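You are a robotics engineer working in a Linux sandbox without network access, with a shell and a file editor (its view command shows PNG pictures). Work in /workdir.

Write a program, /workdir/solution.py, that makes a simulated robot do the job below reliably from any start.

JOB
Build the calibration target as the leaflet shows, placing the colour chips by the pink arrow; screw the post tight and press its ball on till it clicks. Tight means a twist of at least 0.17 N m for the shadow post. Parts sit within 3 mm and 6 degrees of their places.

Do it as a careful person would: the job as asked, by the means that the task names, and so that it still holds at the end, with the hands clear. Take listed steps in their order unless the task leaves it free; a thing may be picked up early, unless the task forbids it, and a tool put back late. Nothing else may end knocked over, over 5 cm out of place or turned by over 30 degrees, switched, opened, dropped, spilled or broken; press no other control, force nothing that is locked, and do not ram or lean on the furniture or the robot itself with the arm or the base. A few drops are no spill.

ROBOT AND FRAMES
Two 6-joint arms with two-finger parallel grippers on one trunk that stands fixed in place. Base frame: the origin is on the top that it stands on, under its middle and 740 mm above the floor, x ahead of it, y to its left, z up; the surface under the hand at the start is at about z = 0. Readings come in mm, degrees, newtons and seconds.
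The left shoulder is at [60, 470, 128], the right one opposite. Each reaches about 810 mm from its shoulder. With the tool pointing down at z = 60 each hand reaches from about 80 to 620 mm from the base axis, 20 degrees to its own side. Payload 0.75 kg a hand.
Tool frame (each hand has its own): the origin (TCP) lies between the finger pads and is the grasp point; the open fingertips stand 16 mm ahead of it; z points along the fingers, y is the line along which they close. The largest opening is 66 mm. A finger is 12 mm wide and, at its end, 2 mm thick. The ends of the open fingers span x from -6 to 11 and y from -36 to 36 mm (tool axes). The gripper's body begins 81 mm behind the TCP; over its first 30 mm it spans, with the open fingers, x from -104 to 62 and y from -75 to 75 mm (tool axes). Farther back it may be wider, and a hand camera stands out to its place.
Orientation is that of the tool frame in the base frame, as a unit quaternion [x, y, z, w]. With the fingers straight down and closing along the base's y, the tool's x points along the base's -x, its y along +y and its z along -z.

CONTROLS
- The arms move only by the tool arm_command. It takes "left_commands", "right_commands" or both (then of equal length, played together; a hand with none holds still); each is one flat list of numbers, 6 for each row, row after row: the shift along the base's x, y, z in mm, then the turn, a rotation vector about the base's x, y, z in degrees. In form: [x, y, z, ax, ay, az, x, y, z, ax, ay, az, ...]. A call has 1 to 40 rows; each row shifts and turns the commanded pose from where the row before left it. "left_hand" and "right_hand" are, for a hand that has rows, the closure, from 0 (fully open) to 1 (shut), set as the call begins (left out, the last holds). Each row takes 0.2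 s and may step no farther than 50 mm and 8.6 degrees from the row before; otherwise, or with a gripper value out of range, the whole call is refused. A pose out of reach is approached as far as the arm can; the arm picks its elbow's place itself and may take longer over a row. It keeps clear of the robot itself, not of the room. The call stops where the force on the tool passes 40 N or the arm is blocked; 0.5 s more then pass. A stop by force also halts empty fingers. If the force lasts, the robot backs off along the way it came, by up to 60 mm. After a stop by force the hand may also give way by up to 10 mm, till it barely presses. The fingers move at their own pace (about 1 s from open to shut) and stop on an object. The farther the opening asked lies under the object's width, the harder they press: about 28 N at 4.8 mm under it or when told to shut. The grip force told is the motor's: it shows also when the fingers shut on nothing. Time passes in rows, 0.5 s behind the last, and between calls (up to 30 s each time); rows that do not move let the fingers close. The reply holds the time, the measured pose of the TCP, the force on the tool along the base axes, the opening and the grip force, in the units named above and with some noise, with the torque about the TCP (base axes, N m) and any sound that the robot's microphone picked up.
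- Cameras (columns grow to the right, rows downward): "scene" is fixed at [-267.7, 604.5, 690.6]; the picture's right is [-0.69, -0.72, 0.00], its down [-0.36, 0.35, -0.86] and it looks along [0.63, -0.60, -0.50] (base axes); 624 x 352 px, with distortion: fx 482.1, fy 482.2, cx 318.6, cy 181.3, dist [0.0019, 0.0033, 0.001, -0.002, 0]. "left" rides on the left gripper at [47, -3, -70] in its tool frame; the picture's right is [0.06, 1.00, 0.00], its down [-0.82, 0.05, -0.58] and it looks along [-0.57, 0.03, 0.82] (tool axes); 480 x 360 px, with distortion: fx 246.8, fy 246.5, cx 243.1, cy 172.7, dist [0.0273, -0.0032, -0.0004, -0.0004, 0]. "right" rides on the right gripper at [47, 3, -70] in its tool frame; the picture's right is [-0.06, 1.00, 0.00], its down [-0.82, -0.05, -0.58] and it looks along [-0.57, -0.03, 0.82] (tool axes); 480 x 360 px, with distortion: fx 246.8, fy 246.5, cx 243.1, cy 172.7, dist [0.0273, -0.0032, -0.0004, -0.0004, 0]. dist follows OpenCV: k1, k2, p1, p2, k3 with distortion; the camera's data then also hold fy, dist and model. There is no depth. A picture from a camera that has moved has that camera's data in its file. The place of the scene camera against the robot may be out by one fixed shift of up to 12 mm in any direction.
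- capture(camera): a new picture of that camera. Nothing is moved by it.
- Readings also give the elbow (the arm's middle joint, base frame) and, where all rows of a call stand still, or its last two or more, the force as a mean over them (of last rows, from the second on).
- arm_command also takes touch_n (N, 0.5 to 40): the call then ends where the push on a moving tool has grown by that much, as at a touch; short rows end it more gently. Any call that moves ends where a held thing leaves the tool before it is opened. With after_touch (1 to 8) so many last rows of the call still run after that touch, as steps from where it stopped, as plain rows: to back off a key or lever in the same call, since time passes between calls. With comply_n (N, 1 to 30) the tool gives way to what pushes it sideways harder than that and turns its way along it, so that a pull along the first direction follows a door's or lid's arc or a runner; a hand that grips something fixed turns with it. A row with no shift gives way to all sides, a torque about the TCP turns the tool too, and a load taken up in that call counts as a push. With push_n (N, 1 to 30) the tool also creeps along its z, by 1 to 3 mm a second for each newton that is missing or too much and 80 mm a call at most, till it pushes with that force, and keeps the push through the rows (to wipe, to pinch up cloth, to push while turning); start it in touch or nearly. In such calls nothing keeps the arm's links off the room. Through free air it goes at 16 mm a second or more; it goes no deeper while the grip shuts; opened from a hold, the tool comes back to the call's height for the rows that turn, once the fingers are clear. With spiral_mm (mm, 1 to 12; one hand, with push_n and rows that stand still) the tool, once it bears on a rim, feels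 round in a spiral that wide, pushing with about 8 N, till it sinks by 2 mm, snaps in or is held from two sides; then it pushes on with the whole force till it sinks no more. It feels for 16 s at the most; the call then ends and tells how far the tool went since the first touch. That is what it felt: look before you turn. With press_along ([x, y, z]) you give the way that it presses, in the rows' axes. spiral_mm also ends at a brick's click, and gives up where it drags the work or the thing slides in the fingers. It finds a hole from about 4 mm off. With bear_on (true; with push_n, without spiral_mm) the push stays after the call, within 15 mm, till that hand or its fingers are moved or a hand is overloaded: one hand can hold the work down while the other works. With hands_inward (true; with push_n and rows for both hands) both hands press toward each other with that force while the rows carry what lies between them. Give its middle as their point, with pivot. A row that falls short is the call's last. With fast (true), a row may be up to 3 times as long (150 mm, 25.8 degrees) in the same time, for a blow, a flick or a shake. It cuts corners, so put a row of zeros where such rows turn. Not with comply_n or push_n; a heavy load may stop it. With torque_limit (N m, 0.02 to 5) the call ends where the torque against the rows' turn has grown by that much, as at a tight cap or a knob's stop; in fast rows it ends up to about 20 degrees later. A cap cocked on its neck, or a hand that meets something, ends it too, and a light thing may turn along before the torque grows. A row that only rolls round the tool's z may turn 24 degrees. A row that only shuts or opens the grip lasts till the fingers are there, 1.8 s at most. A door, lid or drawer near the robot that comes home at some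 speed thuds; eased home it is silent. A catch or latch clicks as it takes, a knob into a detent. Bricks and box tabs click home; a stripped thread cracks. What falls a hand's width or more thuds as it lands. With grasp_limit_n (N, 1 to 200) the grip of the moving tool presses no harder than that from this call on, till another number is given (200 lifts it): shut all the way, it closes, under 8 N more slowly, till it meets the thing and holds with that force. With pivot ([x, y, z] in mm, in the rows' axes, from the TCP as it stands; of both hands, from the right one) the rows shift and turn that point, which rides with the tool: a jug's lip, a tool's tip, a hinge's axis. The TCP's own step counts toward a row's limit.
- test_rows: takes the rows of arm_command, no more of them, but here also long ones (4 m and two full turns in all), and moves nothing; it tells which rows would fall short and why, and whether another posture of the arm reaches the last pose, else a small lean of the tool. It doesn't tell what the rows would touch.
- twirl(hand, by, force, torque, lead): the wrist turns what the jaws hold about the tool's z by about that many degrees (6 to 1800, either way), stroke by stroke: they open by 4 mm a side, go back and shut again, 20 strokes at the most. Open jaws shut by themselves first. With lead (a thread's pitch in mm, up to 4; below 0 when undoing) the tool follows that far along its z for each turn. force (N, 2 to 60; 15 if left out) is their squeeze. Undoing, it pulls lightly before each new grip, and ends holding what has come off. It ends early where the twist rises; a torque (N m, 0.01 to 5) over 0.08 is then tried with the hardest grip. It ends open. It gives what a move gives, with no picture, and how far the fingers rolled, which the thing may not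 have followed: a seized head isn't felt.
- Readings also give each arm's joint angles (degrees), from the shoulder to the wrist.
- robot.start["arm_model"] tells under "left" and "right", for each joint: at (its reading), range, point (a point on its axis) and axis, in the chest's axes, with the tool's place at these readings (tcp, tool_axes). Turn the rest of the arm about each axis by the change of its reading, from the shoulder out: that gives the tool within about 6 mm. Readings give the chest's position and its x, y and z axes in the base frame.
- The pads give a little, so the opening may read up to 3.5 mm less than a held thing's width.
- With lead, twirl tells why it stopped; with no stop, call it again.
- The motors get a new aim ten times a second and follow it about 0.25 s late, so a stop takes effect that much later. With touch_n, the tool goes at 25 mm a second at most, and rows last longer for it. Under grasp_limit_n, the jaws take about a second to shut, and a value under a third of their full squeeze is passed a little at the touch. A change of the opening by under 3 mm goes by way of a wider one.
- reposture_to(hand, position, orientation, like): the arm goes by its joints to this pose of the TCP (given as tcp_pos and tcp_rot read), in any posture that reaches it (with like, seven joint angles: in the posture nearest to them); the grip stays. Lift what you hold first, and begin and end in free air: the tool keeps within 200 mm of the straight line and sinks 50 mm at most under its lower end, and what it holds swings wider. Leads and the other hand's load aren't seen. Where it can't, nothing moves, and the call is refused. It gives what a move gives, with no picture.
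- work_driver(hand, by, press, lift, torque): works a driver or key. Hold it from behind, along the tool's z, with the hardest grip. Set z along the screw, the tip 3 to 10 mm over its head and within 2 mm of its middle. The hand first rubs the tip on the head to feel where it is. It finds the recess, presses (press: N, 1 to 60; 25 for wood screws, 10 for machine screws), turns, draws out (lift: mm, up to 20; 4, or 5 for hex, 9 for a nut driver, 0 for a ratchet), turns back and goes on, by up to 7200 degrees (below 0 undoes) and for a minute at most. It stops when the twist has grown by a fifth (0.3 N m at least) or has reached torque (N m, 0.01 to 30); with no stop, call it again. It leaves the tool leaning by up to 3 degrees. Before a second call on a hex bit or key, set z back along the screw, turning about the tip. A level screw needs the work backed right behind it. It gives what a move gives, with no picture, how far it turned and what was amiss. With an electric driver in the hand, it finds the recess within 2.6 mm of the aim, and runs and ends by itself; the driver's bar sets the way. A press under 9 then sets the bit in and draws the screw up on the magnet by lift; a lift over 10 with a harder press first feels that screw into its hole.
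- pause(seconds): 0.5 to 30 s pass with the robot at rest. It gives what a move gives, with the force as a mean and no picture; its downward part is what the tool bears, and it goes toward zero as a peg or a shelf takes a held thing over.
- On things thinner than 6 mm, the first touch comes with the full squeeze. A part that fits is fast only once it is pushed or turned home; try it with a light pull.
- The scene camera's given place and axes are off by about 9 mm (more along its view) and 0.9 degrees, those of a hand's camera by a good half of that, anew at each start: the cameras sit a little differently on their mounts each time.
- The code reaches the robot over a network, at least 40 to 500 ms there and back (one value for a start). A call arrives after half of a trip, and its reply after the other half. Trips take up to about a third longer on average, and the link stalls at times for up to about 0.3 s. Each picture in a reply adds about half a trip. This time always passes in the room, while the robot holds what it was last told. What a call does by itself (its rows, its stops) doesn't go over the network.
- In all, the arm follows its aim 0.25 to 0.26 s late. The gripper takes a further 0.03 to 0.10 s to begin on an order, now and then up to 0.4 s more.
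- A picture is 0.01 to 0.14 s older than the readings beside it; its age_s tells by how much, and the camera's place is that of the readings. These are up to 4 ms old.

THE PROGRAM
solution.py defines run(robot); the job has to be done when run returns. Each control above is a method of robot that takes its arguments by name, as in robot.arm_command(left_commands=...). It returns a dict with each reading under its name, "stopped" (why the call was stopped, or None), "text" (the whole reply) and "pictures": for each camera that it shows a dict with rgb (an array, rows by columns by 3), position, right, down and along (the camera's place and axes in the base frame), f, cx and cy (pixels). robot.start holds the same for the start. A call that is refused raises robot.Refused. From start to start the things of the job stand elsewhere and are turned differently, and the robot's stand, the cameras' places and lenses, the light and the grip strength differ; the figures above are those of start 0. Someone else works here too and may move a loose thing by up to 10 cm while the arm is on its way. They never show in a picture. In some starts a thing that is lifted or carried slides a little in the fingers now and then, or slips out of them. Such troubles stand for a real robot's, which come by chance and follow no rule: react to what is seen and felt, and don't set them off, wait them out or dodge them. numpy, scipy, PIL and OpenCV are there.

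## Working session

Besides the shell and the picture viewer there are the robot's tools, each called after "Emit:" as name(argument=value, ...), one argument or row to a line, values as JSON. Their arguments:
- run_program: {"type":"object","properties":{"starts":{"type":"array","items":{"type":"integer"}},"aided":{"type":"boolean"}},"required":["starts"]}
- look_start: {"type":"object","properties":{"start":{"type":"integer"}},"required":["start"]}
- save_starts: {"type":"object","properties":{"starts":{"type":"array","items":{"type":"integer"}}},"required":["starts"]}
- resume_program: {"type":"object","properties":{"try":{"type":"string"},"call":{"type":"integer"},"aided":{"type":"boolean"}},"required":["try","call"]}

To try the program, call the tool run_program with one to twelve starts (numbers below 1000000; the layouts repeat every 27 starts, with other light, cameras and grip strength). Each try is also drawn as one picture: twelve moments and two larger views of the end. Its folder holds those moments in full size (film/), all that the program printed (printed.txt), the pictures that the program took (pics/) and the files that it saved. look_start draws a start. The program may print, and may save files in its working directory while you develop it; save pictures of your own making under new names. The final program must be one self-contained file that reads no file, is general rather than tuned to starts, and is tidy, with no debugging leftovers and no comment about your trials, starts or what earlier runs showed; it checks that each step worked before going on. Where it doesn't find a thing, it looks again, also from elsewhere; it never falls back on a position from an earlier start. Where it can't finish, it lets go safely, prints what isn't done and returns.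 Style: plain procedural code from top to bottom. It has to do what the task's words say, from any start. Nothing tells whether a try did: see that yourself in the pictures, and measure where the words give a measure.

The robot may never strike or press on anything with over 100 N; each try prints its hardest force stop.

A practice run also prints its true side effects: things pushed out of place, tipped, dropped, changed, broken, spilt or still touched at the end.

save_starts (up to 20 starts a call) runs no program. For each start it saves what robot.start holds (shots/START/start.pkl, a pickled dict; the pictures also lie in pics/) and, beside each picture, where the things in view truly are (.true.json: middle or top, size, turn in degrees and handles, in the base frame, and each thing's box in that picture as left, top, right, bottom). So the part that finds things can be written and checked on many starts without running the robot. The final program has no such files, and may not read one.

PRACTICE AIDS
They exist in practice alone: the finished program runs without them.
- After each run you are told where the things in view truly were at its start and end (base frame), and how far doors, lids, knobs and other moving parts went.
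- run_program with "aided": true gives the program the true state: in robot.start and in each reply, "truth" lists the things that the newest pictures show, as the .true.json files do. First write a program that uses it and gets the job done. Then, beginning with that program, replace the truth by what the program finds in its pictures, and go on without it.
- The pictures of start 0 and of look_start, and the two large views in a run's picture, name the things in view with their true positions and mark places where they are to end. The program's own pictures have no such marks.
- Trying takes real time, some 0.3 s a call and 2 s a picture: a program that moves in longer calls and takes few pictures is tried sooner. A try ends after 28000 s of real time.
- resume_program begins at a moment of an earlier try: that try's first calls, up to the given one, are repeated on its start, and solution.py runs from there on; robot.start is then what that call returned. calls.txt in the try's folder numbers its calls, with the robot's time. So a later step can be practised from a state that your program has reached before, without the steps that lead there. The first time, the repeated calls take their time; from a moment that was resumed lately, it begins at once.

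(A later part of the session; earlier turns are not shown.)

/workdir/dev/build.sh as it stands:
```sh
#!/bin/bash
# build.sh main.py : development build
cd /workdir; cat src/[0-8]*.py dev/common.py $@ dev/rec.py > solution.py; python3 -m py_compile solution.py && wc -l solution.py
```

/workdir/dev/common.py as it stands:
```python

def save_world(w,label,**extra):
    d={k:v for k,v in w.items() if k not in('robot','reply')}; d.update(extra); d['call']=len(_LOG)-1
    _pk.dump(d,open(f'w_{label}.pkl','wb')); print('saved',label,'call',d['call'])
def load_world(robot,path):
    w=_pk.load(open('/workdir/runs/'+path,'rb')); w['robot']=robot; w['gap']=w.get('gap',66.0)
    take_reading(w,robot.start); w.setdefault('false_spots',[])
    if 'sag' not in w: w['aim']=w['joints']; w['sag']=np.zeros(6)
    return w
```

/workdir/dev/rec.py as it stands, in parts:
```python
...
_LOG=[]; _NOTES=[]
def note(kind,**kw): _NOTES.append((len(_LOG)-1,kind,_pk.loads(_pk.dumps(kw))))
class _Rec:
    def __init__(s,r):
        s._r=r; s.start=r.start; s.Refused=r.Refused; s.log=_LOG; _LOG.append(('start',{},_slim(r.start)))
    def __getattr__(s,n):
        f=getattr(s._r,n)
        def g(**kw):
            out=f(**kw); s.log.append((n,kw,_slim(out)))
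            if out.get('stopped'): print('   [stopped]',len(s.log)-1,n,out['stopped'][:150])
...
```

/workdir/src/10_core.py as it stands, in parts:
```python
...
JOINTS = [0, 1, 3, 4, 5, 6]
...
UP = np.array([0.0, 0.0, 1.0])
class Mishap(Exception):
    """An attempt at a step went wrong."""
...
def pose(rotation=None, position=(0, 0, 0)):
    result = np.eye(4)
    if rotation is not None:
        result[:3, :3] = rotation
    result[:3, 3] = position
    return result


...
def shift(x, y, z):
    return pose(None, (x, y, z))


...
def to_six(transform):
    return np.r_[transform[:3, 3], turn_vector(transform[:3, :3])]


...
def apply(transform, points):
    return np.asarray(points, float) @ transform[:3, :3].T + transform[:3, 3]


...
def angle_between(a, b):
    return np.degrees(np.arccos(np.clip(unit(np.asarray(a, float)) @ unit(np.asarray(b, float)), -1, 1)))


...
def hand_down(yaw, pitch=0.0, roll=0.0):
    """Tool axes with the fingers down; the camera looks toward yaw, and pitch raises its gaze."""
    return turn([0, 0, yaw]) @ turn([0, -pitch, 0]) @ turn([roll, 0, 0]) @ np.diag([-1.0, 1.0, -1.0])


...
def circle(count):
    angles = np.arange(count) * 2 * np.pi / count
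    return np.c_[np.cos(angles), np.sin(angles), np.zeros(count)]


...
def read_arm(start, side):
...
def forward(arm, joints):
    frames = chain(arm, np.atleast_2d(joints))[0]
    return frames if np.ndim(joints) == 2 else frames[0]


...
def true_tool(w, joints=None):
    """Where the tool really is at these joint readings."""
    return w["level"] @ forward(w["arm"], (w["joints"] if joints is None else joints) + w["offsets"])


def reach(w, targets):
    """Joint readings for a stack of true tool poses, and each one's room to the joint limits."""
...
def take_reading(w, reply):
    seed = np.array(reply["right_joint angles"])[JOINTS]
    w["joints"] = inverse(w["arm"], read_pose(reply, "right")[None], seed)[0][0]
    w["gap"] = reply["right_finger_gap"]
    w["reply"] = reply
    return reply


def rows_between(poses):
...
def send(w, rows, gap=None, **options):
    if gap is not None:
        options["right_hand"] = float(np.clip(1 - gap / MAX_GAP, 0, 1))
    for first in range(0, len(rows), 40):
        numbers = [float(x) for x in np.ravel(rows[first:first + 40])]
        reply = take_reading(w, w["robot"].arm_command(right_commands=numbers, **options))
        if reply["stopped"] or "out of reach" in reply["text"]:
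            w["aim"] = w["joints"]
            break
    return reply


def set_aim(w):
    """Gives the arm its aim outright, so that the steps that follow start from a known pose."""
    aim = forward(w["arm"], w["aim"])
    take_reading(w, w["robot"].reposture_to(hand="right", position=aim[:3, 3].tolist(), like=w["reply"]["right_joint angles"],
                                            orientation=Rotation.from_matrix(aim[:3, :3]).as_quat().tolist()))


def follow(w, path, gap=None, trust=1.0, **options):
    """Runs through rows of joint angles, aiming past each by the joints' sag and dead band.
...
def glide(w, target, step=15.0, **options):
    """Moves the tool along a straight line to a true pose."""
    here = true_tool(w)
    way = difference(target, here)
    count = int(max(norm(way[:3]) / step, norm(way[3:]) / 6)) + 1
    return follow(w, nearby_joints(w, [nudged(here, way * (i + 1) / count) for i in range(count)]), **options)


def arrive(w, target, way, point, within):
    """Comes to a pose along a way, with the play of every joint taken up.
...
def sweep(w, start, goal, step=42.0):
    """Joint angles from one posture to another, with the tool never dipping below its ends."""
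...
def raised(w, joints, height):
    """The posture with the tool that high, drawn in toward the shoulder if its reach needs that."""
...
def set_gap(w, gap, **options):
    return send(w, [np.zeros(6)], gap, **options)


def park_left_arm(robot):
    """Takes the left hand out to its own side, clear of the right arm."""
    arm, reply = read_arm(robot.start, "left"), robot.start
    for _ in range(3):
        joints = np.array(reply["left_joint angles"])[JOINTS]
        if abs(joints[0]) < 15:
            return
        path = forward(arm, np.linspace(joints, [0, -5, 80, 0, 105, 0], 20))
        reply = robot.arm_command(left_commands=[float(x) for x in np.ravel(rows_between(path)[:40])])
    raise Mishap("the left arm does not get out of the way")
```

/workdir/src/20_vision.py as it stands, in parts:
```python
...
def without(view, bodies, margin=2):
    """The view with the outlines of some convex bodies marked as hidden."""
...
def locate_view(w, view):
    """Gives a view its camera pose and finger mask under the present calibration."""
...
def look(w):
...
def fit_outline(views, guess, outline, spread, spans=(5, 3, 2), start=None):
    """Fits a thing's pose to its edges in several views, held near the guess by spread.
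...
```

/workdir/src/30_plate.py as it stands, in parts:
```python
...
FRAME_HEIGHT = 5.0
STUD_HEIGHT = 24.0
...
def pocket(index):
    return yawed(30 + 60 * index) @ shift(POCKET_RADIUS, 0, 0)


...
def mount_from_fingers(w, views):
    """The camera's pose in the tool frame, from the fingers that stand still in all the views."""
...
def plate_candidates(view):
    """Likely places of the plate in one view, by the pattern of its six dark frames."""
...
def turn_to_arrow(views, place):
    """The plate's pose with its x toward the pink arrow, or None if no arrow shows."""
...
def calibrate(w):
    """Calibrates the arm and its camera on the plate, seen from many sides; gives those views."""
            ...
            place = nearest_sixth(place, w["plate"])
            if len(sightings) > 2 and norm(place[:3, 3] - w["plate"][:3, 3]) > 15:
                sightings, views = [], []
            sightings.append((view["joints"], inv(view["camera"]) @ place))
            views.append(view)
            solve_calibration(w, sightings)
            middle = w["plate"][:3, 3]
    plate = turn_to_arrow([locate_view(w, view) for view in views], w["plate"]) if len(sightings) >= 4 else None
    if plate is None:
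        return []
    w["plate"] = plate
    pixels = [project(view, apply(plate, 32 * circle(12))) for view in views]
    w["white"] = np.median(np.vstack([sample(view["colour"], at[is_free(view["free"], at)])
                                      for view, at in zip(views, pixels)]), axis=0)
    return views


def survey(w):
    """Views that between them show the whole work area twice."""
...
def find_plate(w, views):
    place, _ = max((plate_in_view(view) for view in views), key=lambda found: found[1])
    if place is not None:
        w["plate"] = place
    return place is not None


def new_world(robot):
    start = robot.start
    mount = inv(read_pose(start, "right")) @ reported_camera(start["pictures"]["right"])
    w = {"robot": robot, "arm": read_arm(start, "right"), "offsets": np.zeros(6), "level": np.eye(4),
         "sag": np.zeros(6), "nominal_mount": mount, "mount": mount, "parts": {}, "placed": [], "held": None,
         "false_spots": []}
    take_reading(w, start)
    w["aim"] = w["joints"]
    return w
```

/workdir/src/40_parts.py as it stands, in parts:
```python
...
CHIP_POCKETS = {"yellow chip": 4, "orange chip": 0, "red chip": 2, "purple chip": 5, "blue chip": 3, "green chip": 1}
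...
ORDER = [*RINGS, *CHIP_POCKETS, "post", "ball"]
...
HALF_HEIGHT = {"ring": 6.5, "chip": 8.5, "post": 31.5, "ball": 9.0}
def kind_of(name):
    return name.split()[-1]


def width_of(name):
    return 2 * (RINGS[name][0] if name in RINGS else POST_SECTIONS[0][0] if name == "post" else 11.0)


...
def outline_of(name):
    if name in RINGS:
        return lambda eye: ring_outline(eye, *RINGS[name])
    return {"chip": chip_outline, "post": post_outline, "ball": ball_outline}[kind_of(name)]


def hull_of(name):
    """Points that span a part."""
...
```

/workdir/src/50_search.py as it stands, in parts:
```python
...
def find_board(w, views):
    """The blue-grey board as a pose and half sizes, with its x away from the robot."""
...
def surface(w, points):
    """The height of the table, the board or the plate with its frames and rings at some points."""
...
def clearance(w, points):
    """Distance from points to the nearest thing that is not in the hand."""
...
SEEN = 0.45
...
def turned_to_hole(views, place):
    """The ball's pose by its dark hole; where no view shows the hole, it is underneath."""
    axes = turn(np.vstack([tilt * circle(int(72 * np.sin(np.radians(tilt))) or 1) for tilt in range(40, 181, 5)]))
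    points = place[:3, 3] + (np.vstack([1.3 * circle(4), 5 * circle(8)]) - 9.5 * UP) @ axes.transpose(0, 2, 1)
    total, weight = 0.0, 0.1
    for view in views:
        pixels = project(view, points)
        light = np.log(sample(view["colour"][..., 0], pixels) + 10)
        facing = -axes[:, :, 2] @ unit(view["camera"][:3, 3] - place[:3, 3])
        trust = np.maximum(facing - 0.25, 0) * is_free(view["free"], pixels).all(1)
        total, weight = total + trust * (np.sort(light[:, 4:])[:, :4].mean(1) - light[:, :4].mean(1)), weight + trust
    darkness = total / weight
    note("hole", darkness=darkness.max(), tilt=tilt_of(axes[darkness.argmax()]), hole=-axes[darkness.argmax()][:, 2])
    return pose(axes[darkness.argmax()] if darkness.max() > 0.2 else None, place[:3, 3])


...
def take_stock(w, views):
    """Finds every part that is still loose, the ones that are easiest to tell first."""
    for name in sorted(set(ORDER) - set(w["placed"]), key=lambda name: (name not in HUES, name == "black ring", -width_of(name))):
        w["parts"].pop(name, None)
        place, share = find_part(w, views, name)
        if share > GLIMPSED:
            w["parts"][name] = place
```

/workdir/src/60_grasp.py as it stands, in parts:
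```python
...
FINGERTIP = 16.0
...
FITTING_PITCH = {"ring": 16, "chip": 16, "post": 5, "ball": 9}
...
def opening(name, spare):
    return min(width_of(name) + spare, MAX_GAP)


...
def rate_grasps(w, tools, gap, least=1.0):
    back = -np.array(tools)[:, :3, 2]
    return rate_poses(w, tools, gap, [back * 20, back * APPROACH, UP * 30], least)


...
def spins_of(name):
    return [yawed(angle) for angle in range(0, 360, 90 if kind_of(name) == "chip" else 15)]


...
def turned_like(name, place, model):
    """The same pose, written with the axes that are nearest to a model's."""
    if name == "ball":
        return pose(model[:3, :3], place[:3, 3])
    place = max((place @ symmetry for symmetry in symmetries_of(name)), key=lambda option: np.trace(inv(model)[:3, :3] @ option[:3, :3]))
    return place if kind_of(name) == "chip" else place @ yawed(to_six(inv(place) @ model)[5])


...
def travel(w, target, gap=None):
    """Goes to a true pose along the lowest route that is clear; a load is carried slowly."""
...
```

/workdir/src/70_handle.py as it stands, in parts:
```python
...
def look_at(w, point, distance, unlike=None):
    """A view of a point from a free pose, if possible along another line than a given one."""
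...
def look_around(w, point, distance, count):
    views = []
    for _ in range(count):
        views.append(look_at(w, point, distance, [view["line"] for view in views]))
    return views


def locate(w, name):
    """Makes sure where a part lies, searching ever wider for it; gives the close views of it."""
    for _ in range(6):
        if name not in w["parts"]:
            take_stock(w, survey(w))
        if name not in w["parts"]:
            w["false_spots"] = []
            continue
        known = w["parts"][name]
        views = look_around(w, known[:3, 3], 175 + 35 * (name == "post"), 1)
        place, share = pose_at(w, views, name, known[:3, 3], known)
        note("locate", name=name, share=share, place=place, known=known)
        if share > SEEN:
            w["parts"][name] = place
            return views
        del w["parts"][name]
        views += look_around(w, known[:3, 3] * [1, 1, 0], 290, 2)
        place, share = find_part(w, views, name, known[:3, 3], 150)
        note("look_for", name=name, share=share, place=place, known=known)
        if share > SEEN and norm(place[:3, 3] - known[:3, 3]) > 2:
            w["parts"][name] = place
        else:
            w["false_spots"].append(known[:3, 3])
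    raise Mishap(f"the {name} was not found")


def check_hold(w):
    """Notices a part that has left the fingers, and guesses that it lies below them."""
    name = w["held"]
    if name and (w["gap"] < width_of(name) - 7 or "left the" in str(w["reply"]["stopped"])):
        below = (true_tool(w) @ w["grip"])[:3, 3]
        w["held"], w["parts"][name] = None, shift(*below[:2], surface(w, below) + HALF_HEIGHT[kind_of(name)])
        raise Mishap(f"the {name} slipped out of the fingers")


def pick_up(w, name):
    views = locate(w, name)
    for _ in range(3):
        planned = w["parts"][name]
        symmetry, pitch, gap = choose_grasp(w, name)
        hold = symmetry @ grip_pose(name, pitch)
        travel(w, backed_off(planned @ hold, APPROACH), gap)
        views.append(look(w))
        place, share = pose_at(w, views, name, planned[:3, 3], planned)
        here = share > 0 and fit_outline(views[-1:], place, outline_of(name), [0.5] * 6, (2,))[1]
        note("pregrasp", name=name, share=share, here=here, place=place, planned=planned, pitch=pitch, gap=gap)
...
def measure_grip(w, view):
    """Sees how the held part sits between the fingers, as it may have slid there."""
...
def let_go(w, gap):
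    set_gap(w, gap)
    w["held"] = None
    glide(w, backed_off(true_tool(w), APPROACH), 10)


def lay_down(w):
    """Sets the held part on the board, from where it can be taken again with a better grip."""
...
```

```bash
cd /workdir && cat > dev/ed.py <<'EOF'
def sub(p,old,new,count=1):
    p='/workdir/src/'+p; s=open(p).read(); assert old in s,(p,old); open(p,'w').write(s.replace(old,new,count))
def between(p,a,b,new):
    p='/workdir/src/'+p; s=open(p).read(); i=s.index(a); j=s.index(b,i) if b else len(s); open(p,'w').write(s[:i]+new+s[j:])
EOF
cat > src/80_fit.py <<'EOF'


# ---------------------------------------------------------------- fitting the parts
#
# Heights are those of a part above its place.

RIMS = {"black ring": (STUD_HEIGHT, 13.0), "grey ring": (13.0,), "white ring": (13.0,), "post": (11.0,), "ball": (7.0,),
        **{name: (FRAME_HEIGHT,) for name in CHIP_POCKETS}}
ASIDES = np.vstack([np.zeros((2, 2)), 0.8 * circle(5)[[0, 2, 4, 1, 3], :2], 1.5 * circle(5)[[0, 2, 4, 1, 3], 1::-1]])
THREAD_START = 6.0
WRIST_SWING = 150.0


def target_of(w, name):
    """Where a part belongs."""
    if name in CHIP_POCKETS:
        return w["plate"] @ pocket(CHIP_POCKETS[name]) @ shift(0, 0, HALF_HEIGHT["chip"])
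    return w["plate"] @ shift(0, 0, {"post": 44.5, "ball": 78.0}.get(name, HALF_HEIGHT["ring"]))


def set_plate(w, plate):
    w["plate"] = plate
    w["parts"].update({name: target_of(w, name) for name in w["placed"]})


def past_parts(w, view, but=None):
    """The view without what the fitted parts and the held one hide."""
    bodies = [apply(w["parts"][name], hull_of(name)) for name in w["placed"] if name != but]
    return without(view, bodies + ([apply(view["tool"] @ w["grip"], hull_of(w["held"]))] if w["held"] else []))


def follow_plate(w, view):
    """Brings the plate's pose up to date from a view; says whether it is still about there."""
    views = [past_parts(w, view)]
    plate, share, count = fit_outline(views, w["plate"], plate_outline, [2, 2, 1, 0.3, 0.3, 1], (5, 3, 2, 2))
    if share < 0.65:
        plate, share, count = fit_outline(views, w["plate"], plate_outline, [8, 8, 1, 0.3, 0.3, 6], (14, 10, 7, 5, 3, 2, 2))
    note("plate", before=w["plate"], plate=plate, share=share, count=count)
    if share < 0.55 or count < 15:
        return False
    set_plate(w, plate)
    return True


def seek_plate(w):
    """Finds the plate again from farther off."""
    before = w["plate"]
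    views = look_around(w, before[:3, 3], 290, 3)
    for place in [before] + [place for view in views for place in plate_candidates(view)]:
        place = turn_to_arrow(views, fit_outline(views, place, plate_outline, [8, 8, 8, 4, 4, 5], (6, 4, 3, 2))[0])
        if place is not None:
            set_plate(w, place)
            if sum(follow_plate(w, view) for view in views) >= 2:
                return
    set_plate(w, before)


def measure_plate(w, view):
    if not follow_plate(w, view):
        back_away(w)
        seek_plate(w)
        raise Mishap("the plate was not where it had been")


def choose_spin(w):
    """The best way round to bring the held part to its place, or None if its grip won't do."""
    name = w["held"]
    tools = np.array([target_of(w, name) @ spin @ inv(w["grip"]) for spin in spins_of(name)])
    wrist = reach(w, tools)[0][:, 5]
    cost = rate_grasps(w, tools, opening(name, 8), -1.5)
    cost += np.abs(wrist + WRIST_SWING) / 30 if name == "post" else np.abs(wrist - w["joints"][5]) / 400
    upright = angle_between(w["grip"][:3, 2], -UP) < FITTING_PITCH[kind_of(name)] + 5
    return spins_of(name)[cost.argmin()] if upright and np.isfinite(cost.min()) else None


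def tool_over(w, spin, height, aside=(0, 0)):
    """The tool pose that holds the part that high over its place."""
    return target_of(w, w["held"]) @ shift(*aside, height) @ spin @ inv(w["grip"])


def held_height(w):
    return (inv(target_of(w, w["held"])) @ true_tool(w) @ w["grip"])[2, 3]


def sink_to(w, height, step=1.5):
    """Moves the held part along the plate's axis; the soft arm presses it by what it is held back."""
    glide(w, shift(*(w["plate"][:3, 2] * (height - held_height(w)))) @ true_tool(w), step, trust=0)
    note("sunk", name=w["held"], to=height, at=apply(inv(target_of(w, w["held"])) @ true_tool(w) @ w["grip"], -UP * HALF_HEIGHT[kind_of(w["held"])]) + UP * HALF_HEIGHT[kind_of(w["held"])], force=w["reply"]["right_force"])
    check_hold(w)


def take_aim(w):
    """Measures the held part and the plate in one picture."""
    view = look(w)
    if not measure_grip(w, view):
        back_away(w)
        lay_down(w)
        raise Mishap("the held part did not show clearly between the fingers")
    measure_plate(w, view)


def line_up(w, spin, height, aside):
    """Brings the foot of the held part over the middle of its place."""
    foot = -UP * HALF_HEIGHT[kind_of(w["held"])]
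    for _ in range(3):
        arrive(w, tool_over(w, spin, height, aside), -w["plate"][:3, 2], apply(w["grip"], foot), 0.55)
        check_hold(w)
        take_aim(w)
        miss = apply(inv(target_of(w, w["held"])) @ true_tool(w) @ w["grip"], foot)[:2] - aside
        note("line_up", name=w["held"], miss=miss, height=held_height(w))
        if norm(miss) < 0.8:
            break


def slide_home(w):
    """Lowers a ring or a chip past each rim on its way; says whether it got to the bottom."""
    for rim in RIMS[w["held"]]:
        sink_to(w, rim - 3.3, 2)
        if held_height(w) > rim - 1.7:
            return False
    sink_to(w, -1.3, 2)
    return held_height(w) < 2


def start_thread(w):
    """Sets the post on the stud and gives it its first turn; says whether it went on."""
    wrist = w["joints"][5]
    sink_to(w, 8)
    sink_to(w, 4)
    roll_to(w, WRIST_SWING, torque_limit=0.15)
    check_hold(w)
    note("thread", height=held_height(w))
    if held_height(w) < THREAD_START:
        return True
    sink_to(w, 18, 4)
    roll_to(w, wrist)
    return False


def press_on(w):
    """Presses the ball down the peg, harder and harder; says whether it snapped on."""
    w["heard"] = ""
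    sink_to(w, 3.7, 1)
    if held_height(w) > 5.3:
        return False
    for depth in (3, 4, 6, 8, 10):
        sink_to(w, held_height(w) - depth, 1)
        if "snap" in w["heard"] or "click" in w["heard"]:
            sink_to(w, held_height(w) - 2, 1)
            return True
    return False


def insert(w, spin):
    """Brings the held part home; where it lands on a rim, it is lifted and tried again a little aside."""
    name = w["held"]
    seat = {"post": start_thread, "ball": press_on}.get(name, slide_home)
    for aside in ASIDES:
        line_up(w, spin, RIMS[name][0] + 2, aside)
        if seat(w):
            return True
        sink_to(w, RIMS[name][0] + 4, 4)
    return False


def is_in_place(w, name, views, highest=2.5):
    """Looks whether a part sits at its place, level and turned right."""
    target = target_of(w, name)
    fits = [fit_outline(views, target @ shift(0, 0, height), outline_of(name), [1, 1, 1, 2, 2, 2], (4, 3, 2, 2))
            for height in np.arange(0, highest, 2.5)]
    place, share, _ = max(fits, key=lambda fit: fit[1])
    error = to_six(inv(target) @ turned_like(name, place, target))
    note("verify", name=name, share=share, error=error)
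    return share > SEEN and norm(error[:2]) < 2.5 and -2.5 < error[2] < highest and norm(error[3:]) < 5


def confirm(w, name, highest=2.5):
    """Checks a part that was let go at its place, if need be from other sides as well."""
    for index in range(3):
        view = look_at(w, target_of(w, name)[:3, 3], 175, [view["line"]] if index > 1 else None) if index else look(w)
        measure_plate(w, view)
        if is_in_place(w, name, [view], highest):
            return
    w["placed"].remove(name)
    raise Mishap(f"the {name} does not sit right")


def bring(w, name):
    """One attempt at bringing a part to its place; it may only lay it down for a better grip."""
    if w["held"] is None:
        views = locate(w, name)
        if name != "ball" and is_in_place(w, name, views, THREAD_START if name == "post" else 2.5):
            w["placed"].append(name)
            return
        pick_up(w, name, views)
    spin = choose_spin(w)
    if spin is not None:
        travel(w, tool_over(w, spin, RIMS[name][0] + 15 if name in ("post", "ball") else 38))
        take_aim(w)
        spin = choose_spin(w)
    if spin is None or not insert(w, spin):
        lay_down(w)
        return
    w["placed"].append(name)
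    w["parts"][name] = target_of(w, name)
    let_go(w, opening(name, 8))


# ---------------------------------------------------------------- screwing the post tight

TIGHT = 0.17
KNOB_GAP = 40.0


def round_knob(w, wrist, above=0.0):
    """Joint angles with the fingers beside the fitted post's knob, just clear of the rings."""
    tool = w["plate"] @ pose(hand_down(0), UP * (2 * HALF_HEIGHT["ring"] + 4.5 + FINGERTIP + above))
    return np.r_[reach(w, tool[None])[0][0, :5], wrist]


def off_knob(w):
    return (inv(true_tool(w, round_knob(w, w["joints"][5]))) @ true_tool(w))[:3, 3]


def grip_knob(w, wrist):
    """Lets go of the knob, turns the wrist to an angle and grips the knob again, well centred."""
    set_gap(w, KNOB_GAP)
    roll_to(w, wrist)
    measure_plate(w, look(w))
    for _ in range(6):
        if norm(off_knob(w)) < 1.3:
            break
        follow(w, [round_knob(w, wrist)], trust=0.5)
    note("knob", off=off_knob(w))
    if norm(off_knob(w)) > 3:
        raise Mishap("the fingers did not get round the post's knob")
    set_gap(w, 0)
    if abs(w["gap"] - width_of("post")) > 3.5:
        raise Mishap("the fingers did not close on the post's knob")


def creep(w):
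    """Turns the wrist on by one degree and reads the twist against it, its own friction included."""
    aims = np.array([w["aim"], w["aim"] + np.eye(6)[5]])
    w["aim"] = aims[1]
    return -send(w, rows_between(forward(w["arm"], aims)))["right_ft_torque"] @ true_tool(w)[:3, 2]


def wring(w):
    """Turns the post on slowly until it is well tight or the fingers slip; gives the twist reached."""
    set_gap(w, KNOB_GAP)
    roll_to(w, -30)
    roll_to(w, -20)
    friction = np.mean([creep(w) for _ in range(10)])
    grip_knob(w, 0)
    twists, reached = [], 0.0
    while len(twists) < 45 and reached < 1.55 * TIGHT and norm(off_knob(w)[:2]) < 3:
        twists.append(creep(w) - friction)
        reached = max(reached, sum(twists[-4:]) / 4)
    note("wring", friction=friction, twists=np.array(twists), reached=reached, off=off_knob(w))
    return reached


def tighten_post(w):
    """Screws the post down stroke by stroke, then twists it tight."""
    travel(w, true_tool(w, round_knob(w, np.clip(w["joints"][5], -WRIST_SWING, WRIST_SWING), 60)), KNOB_GAP)
    glide(w, true_tool(w, round_knob(w, w["joints"][5], 8)))
    twists = []
    for _ in range(12):
        grip_knob(w, -WRIST_SWING)
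        if roll_to(w, WRIST_SWING, torque_limit=0.12)["stopped"]:
            twists.append(wring(w))
            if max(twists) > TIGHT * (1.25 if len(twists) < 3 else 1.05):
                break
    else:
        raise Mishap("the post does not get tight")
    let_go(w, KNOB_GAP)
    w["tight"] = True
EOF
cat > src/85_run.py <<'EOF'


# ---------------------------------------------------------------- the job

def prepare(w):
    """Looks the table over, calibrates the hand's camera and finds the board and the parts."""
    park_left_arm(w)
    set_aim(w)
    views = survey(w)
    w["finger_mount"] = w["mount"] = mount_from_fingers(w, views)
    if not find_plate(w, [locate_view(w, view) for view in views]):
        raise Mishap("the plate was not found")
    views = [locate_view(w, view) for view in views + calibrate(w)]
    find_board(w, views)
    take_stock(w, views)
    note("stock", parts=w["parts"], plate=w["plate"], board=w["board"])
    return True


def fit_part(w, name):
    """One attempt at a step of the leaflet; says whether the step is done."""
    if name not in w["placed"]:
        bring(w, name)
        if name not in w["placed"]:
            return False
    if name == "post" and not w["tight"]:
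        confirm(w, name, THREAD_START)
        tighten_post(w)
    confirm(w, name)
    return True


def inspect(w):
    """Looks the finished target over, and takes any part that has left its place off the list."""
    views = look_around(w, target_of(w, "post")[:3, 3], 220, 3)
    measure_plate(w, views[-1])
    for name in [*CHIP_POCKETS, "white ring", "post", "ball"]:
        if name in w["placed"] and not any(is_in_place(w, name, [view]) for view in views):
            confirm(w, name)
    return True


def persist(w, step, *arguments, attempts=12):
    """Tries a step until it is done; says whether it is."""
    for _ in range(attempts):
        try:
            if step(w, *arguments):
                return True
        except (Mishap, w["robot"].Refused) as mishap:
            print(f"Trying again: {mishap}")
            note("mishap", text=str(mishap))
            back_away(w)
    return False


def put_down_anywhere(w):
    """Lowers the held part straight onto what is below it and lets go."""
    hull = apply(true_tool(w) @ w["grip"], hull_of(w["held"]))
    glide(w, shift(0, 0, (surface(w, hull) - hull[:, 2]).max()) @ true_tool(w), 5, trust=0, touch_n=15)
    let_go(w, opening(w["held"], 12))


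def run(robot):
    w = new_world(robot)
    done = persist(w, prepare, attempts=3)
    for _ in range(2):
        for name in ORDER:
            if done and name not in w["placed"]:
                done = persist(w, fit_part, name)
                note("checkpoint", name=name, w=w)
        if done:
            persist(w, inspect, attempts=3)
        if len(w["placed"]) == len(ORDER):
            break
    for way in (lay_down, put_down_anywhere):
        if w["held"]:
            persist(w, way, attempts=1)
    back_away(w, 200)
    undone = [f"the {name} is not fitted" for name in ORDER if name not in w["placed"]]
    undone += [] if w["tight"] else ["the post is not tight"]
    print("Not done: " + ", ".join(undone) if undone else "The calibration target is built.")
EOF
cd dev && python3 - <<'EOF'
from ed import *
sub('10_core.py','''    w["reply"] = reply
''','''    w["reply"] = reply
    w["heard"] += str(reply.get("heard", ""))
''')
between('10_core.py','def park_left_arm',None,'''def roll_to(w, angle, **options):
    """Turns the wrist alone."""
    path = np.linspace(w["joints"], np.r_[w["joints"][:5], angle], int(abs(angle - w["joints"][5]) / 8) + 2)
    return follow(w, path[1:], trust=0, **options)


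def back_away(w, height=130):
    """Lifts the hand clear; an empty one first lets go of whatever it may have closed on."""
    if w["held"] is None:
        set_gap(w, w["gap"] + 16)
    follow(w, sweep(w, w["joints"], raised(w, w["joints"], height), 20))


def park_left_arm(w):
    """Takes the left hand out to its own side, clear of the right arm."""
    arm = read_arm(w["robot"].start, "left")
    for _ in range(3):
        joints = np.array(w["reply"]["left_joint angles"])[JOINTS]
        if abs(joints[0]) < 15:
            return
        rows = rows_between(forward(arm, np.linspace(joints, [0, -5, 80, 0, 105, 0], 20)))
        take_reading(w, w["robot"].arm_command(left_commands=np.ravel(rows[:40]).tolist()))
    raise Mishap("the left arm does not get out of the way")
''')
sub('10_core.py','''        numbers = [float(x) for x in np.ravel(rows[first:first + 40])]
        reply = take_reading(w, w["robot"].arm_command(right_commands=numbers, **options))''','''        reply = take_reading(w, w["robot"].arm_command(right_commands=np.ravel(rows[first:first + 40]).tolist(), **options))''')
sub('30_plate.py','''    if plate is None:
        return []
''','''    if plate is None:
        raise Mishap("the plate and its arrow did not show clearly")
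''')
sub('30_plate.py','''"false_spots": []}''','''"false_spots": [], "heard": "", "tight": False}''')
sub('50_search.py','darkness.max() > 0.2 else','darkness.max() > 0.15 else')
sub('70_handle.py','''        views = look_around(w, known[:3, 3], 175 + 35 * (name == "post"), 1)
''','''        views = look_around(w, known[:3, 3], 175 + 35 * (name == "post"), 3 if name == "ball" else 1)
''')
sub('70_handle.py','''            w["parts"][name] = place
            return views''','''            w["parts"][name] = turned_to_hole(views, place) if name == "ball" else place
            return views''')
between('70_handle.py','def check_hold','def pick_up','''def check_hold(w):
    """Notices a part that has left the fingers, and guesses that it lies below them."""
    name = w["held"]
    if name and (w["gap"] < width_of(name) - 7 or "left the tool" in str(w["reply"]["stopped"])):
        place = true_tool(w) @ w["grip"]
        if clearance(w, apply(place, hull_of(name))).min() > 3:
            place = shift(*place[:2, 3], surface(w, place[:3, 3]) + HALF_HEIGHT[kind_of(name)])
        w["held"], w["parts"][name] = None, place
        raise Mishap(f"the {name} slipped out of the fingers")


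''')
sub('70_handle.py','''def pick_up(w, name):
    views = locate(w, name)
''','''def pick_up(w, name, views):
''')
s=open('rec.py').read()
s=s.replace("def note(kind,**kw): _NOTES.append((len(_LOG)-1,kind,_pk.loads(_pk.dumps(kw))))",'''def note(kind,**kw):
    if kind=='checkpoint': return save_world(kw['w'],kw['name'].split()[0],quiet=True)
    if kind=='stock': save_world(_W[0],'ready',quiet=True)
    if kind=='mishap': print('   at',len(_LOG)-1)
    _NOTES.append((len(_LOG)-1,kind,_pk.loads(_pk.dumps(kw))))
_W=[None]; _new_world=new_world
def new_world(robot):
    _W[0]=_new_world(robot); return _W[0]''')
open('rec.py','w').write(s)
open('common.py','w').write('''
def save_world(w,label,quiet=False,**extra):
    d={k:v for k,v in w.items() if k not in('robot','reply')}; d.update(extra); d['call']=len(_LOG)-1
    _pk.dump(d,open(f'w_{label}.pkl','wb'))
    if not quiet: print('saved',label,'call',d['call'])
def load_world(robot,path):
    w=_pk.load(open('/workdir/runs/'+path,'rb')); w['robot']=robot
    for k,v in (('false_spots',[]),('heard',''),('tight',False)): w.setdefault(k,v)
    take_reading(w,robot.start)
    if 'sag' not in w: w['aim']=w['joints']; w['sag']=np.zeros(6); set_aim(w)
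    return w
''')
EOF
cd .. && sed -i 's/-send(w, rows_between(forward(w\["arm"\], aims)))\["right_ft_torque"\] @ true_tool(w)\[:3, 2\]/-true_tool(w)[:3, 2] @ send(w, rows_between(forward(w["arm"], aims)))["right_ft_torque"]/' src/80_fit.py && cat > dev/exp18.py <<'EOF'

def run(robot):
    w=load_world(robot,'016_start25/w_green.pkl')
    for name in ('post','ball'): print(name,persist(w,fit_part,name,attempts=3))
    print(persist(w,inspect,attempts=1)); back_away(w,200); print(w['placed'])
EOF
dev/build.sh dev/exp18.py
```

```text
1760 solution.py
```

Emit:
resume_program(
  try="016_start25",
  call=277,
)

```text
start 25: the program ran to its end; ended at 760 s after 132 calls; force stops 0; side effects: none; picture: runs/027_start25/film.png
truly, at the start (base frame, mm): target plate middle [360.0, -187.0, 30.0], turned -90.0 degrees; black target ring middle [469.0, -351.0, 17.0], turned -152.0 degrees; grey target ring middle [174.0, -297.0, 7.0], turned 153.0 degrees; white target ring middle [397.0, -370.0, 17.0], turned 1.0 degrees; red colour chip middle [403.0, 22.0, 19.0], turned 111.0 degrees; orange colour chip middle [312.0, -4.0, 19.0], turned 129.0 degrees; yellow colour chip middle [294.0, 45.0, 19.0], turned 178.0 degrees; green colour chip middle [457.0, -31.0, 19.0], turned 147.0 degrees; blue colour chip middle [350.0, -47.0, 19.0], turned -96.0 degrees; purple colour chip middle [191.0, -46.0, 9.0], turned -42.0 degrees; shadow post middle [254.0, -502.0, 42.0], turned 145.0 degrees; post ball middle [217.0, -399.0, 20.0], turned 13.0 degrees; blue t-shirt middle [508.0, 408.0, 39.0], its own corners (two of the hem, then the upper outer ends) [[569.0, 434.0, 5.0], [518.0, 386.0, 5.0], [401.0, 419.0, 5.0], [484.0, 448.0, 5.0]],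 the middle of its top edge [492.0, 429.0, 82.0], 17% lying open; laundry basket middle [490.0, 288.0, 38.0], turned -180.0 degrees; orange t-shirt middle [480.0, 189.0, 39.0], its own corners (two of the hem, then the upper outer ends) [[475.0, 108.0, 6.0], [457.0, 184.0, 5.0], [578.0, 206.0, 5.0], [407.0, 128.0, 7.0]], the middle of its top edge [533.0, 281.0, 6.0], 17% lying open; target kit board middle [360.0, -232.0, 8.0], turned -90.0 degrees
truly, at the end (base frame, mm): target plate middle [360.0, -187.0, 30.0], turned -90.0 degrees; black target ring middle [361.0, -187.0, 32.0], turned -166.0 degrees; grey target ring middle [361.0, -187.0, 33.0], turned 152.0 degrees; white target ring middle [362.0, -187.0, 33.0], turned 30.0 degrees; red colour chip middle [421.0, -187.0, 35.0], turned 180.0 degrees; orange colour chip middle [330.0, -239.0, 35.0], turned 150.0 degrees; yellow colour chip middle [331.0, -135.0, 35.0], turned 120.0 degrees; green colour chip middle [391.0, -239.0, 35.0], turned 120.0 degrees; blue colour chip middle [390.0, -135.0, 35.0], turned -120.0 degrees; purple colour chip middle [300.0, -187.0, 35.0], turned 0.0 degrees; shadow post middle [360.0, -187.0, 70.0], turned -17.0 degrees; post ball middle [360.0, -187.0, 105.0], turned 28.0 degrees; target kit board middle [360.0, -232.0, 8.0], turned -90.0 degrees; blue t-shirt middle [508.0, 408.0, 39.0], its own corners (two of the hem, then the upper outer ends) [[569.0, 434.0, 5.0], [518.0, 386.0, 5.0], [401.0, 419.0, 5.0], [484.0, 448.0, 5.0]], the middle of its top edge [492.0, 429.0, 82.0], 17% lying open; leaflet middle [630.0, -188.0, 133.0], turned -90.0 degrees; laundry basket middle [490.0, 288.0, 38.0], turned -180.0 degrees
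   [stopped] 51 arm_command stopped in row 35 (right hand): the torque grew by the amount asked; the commanded pose is now the measured one
post True
   [text] 120 heard: snap
ball True
True
['black ring', 'grey ring', 'white ring', 'yellow chip', 'orange chip', 'red chip', 'purple chip', 'blue chip', 'green chip', 'post', 'ball']
cpu 2.9 calls 132
```

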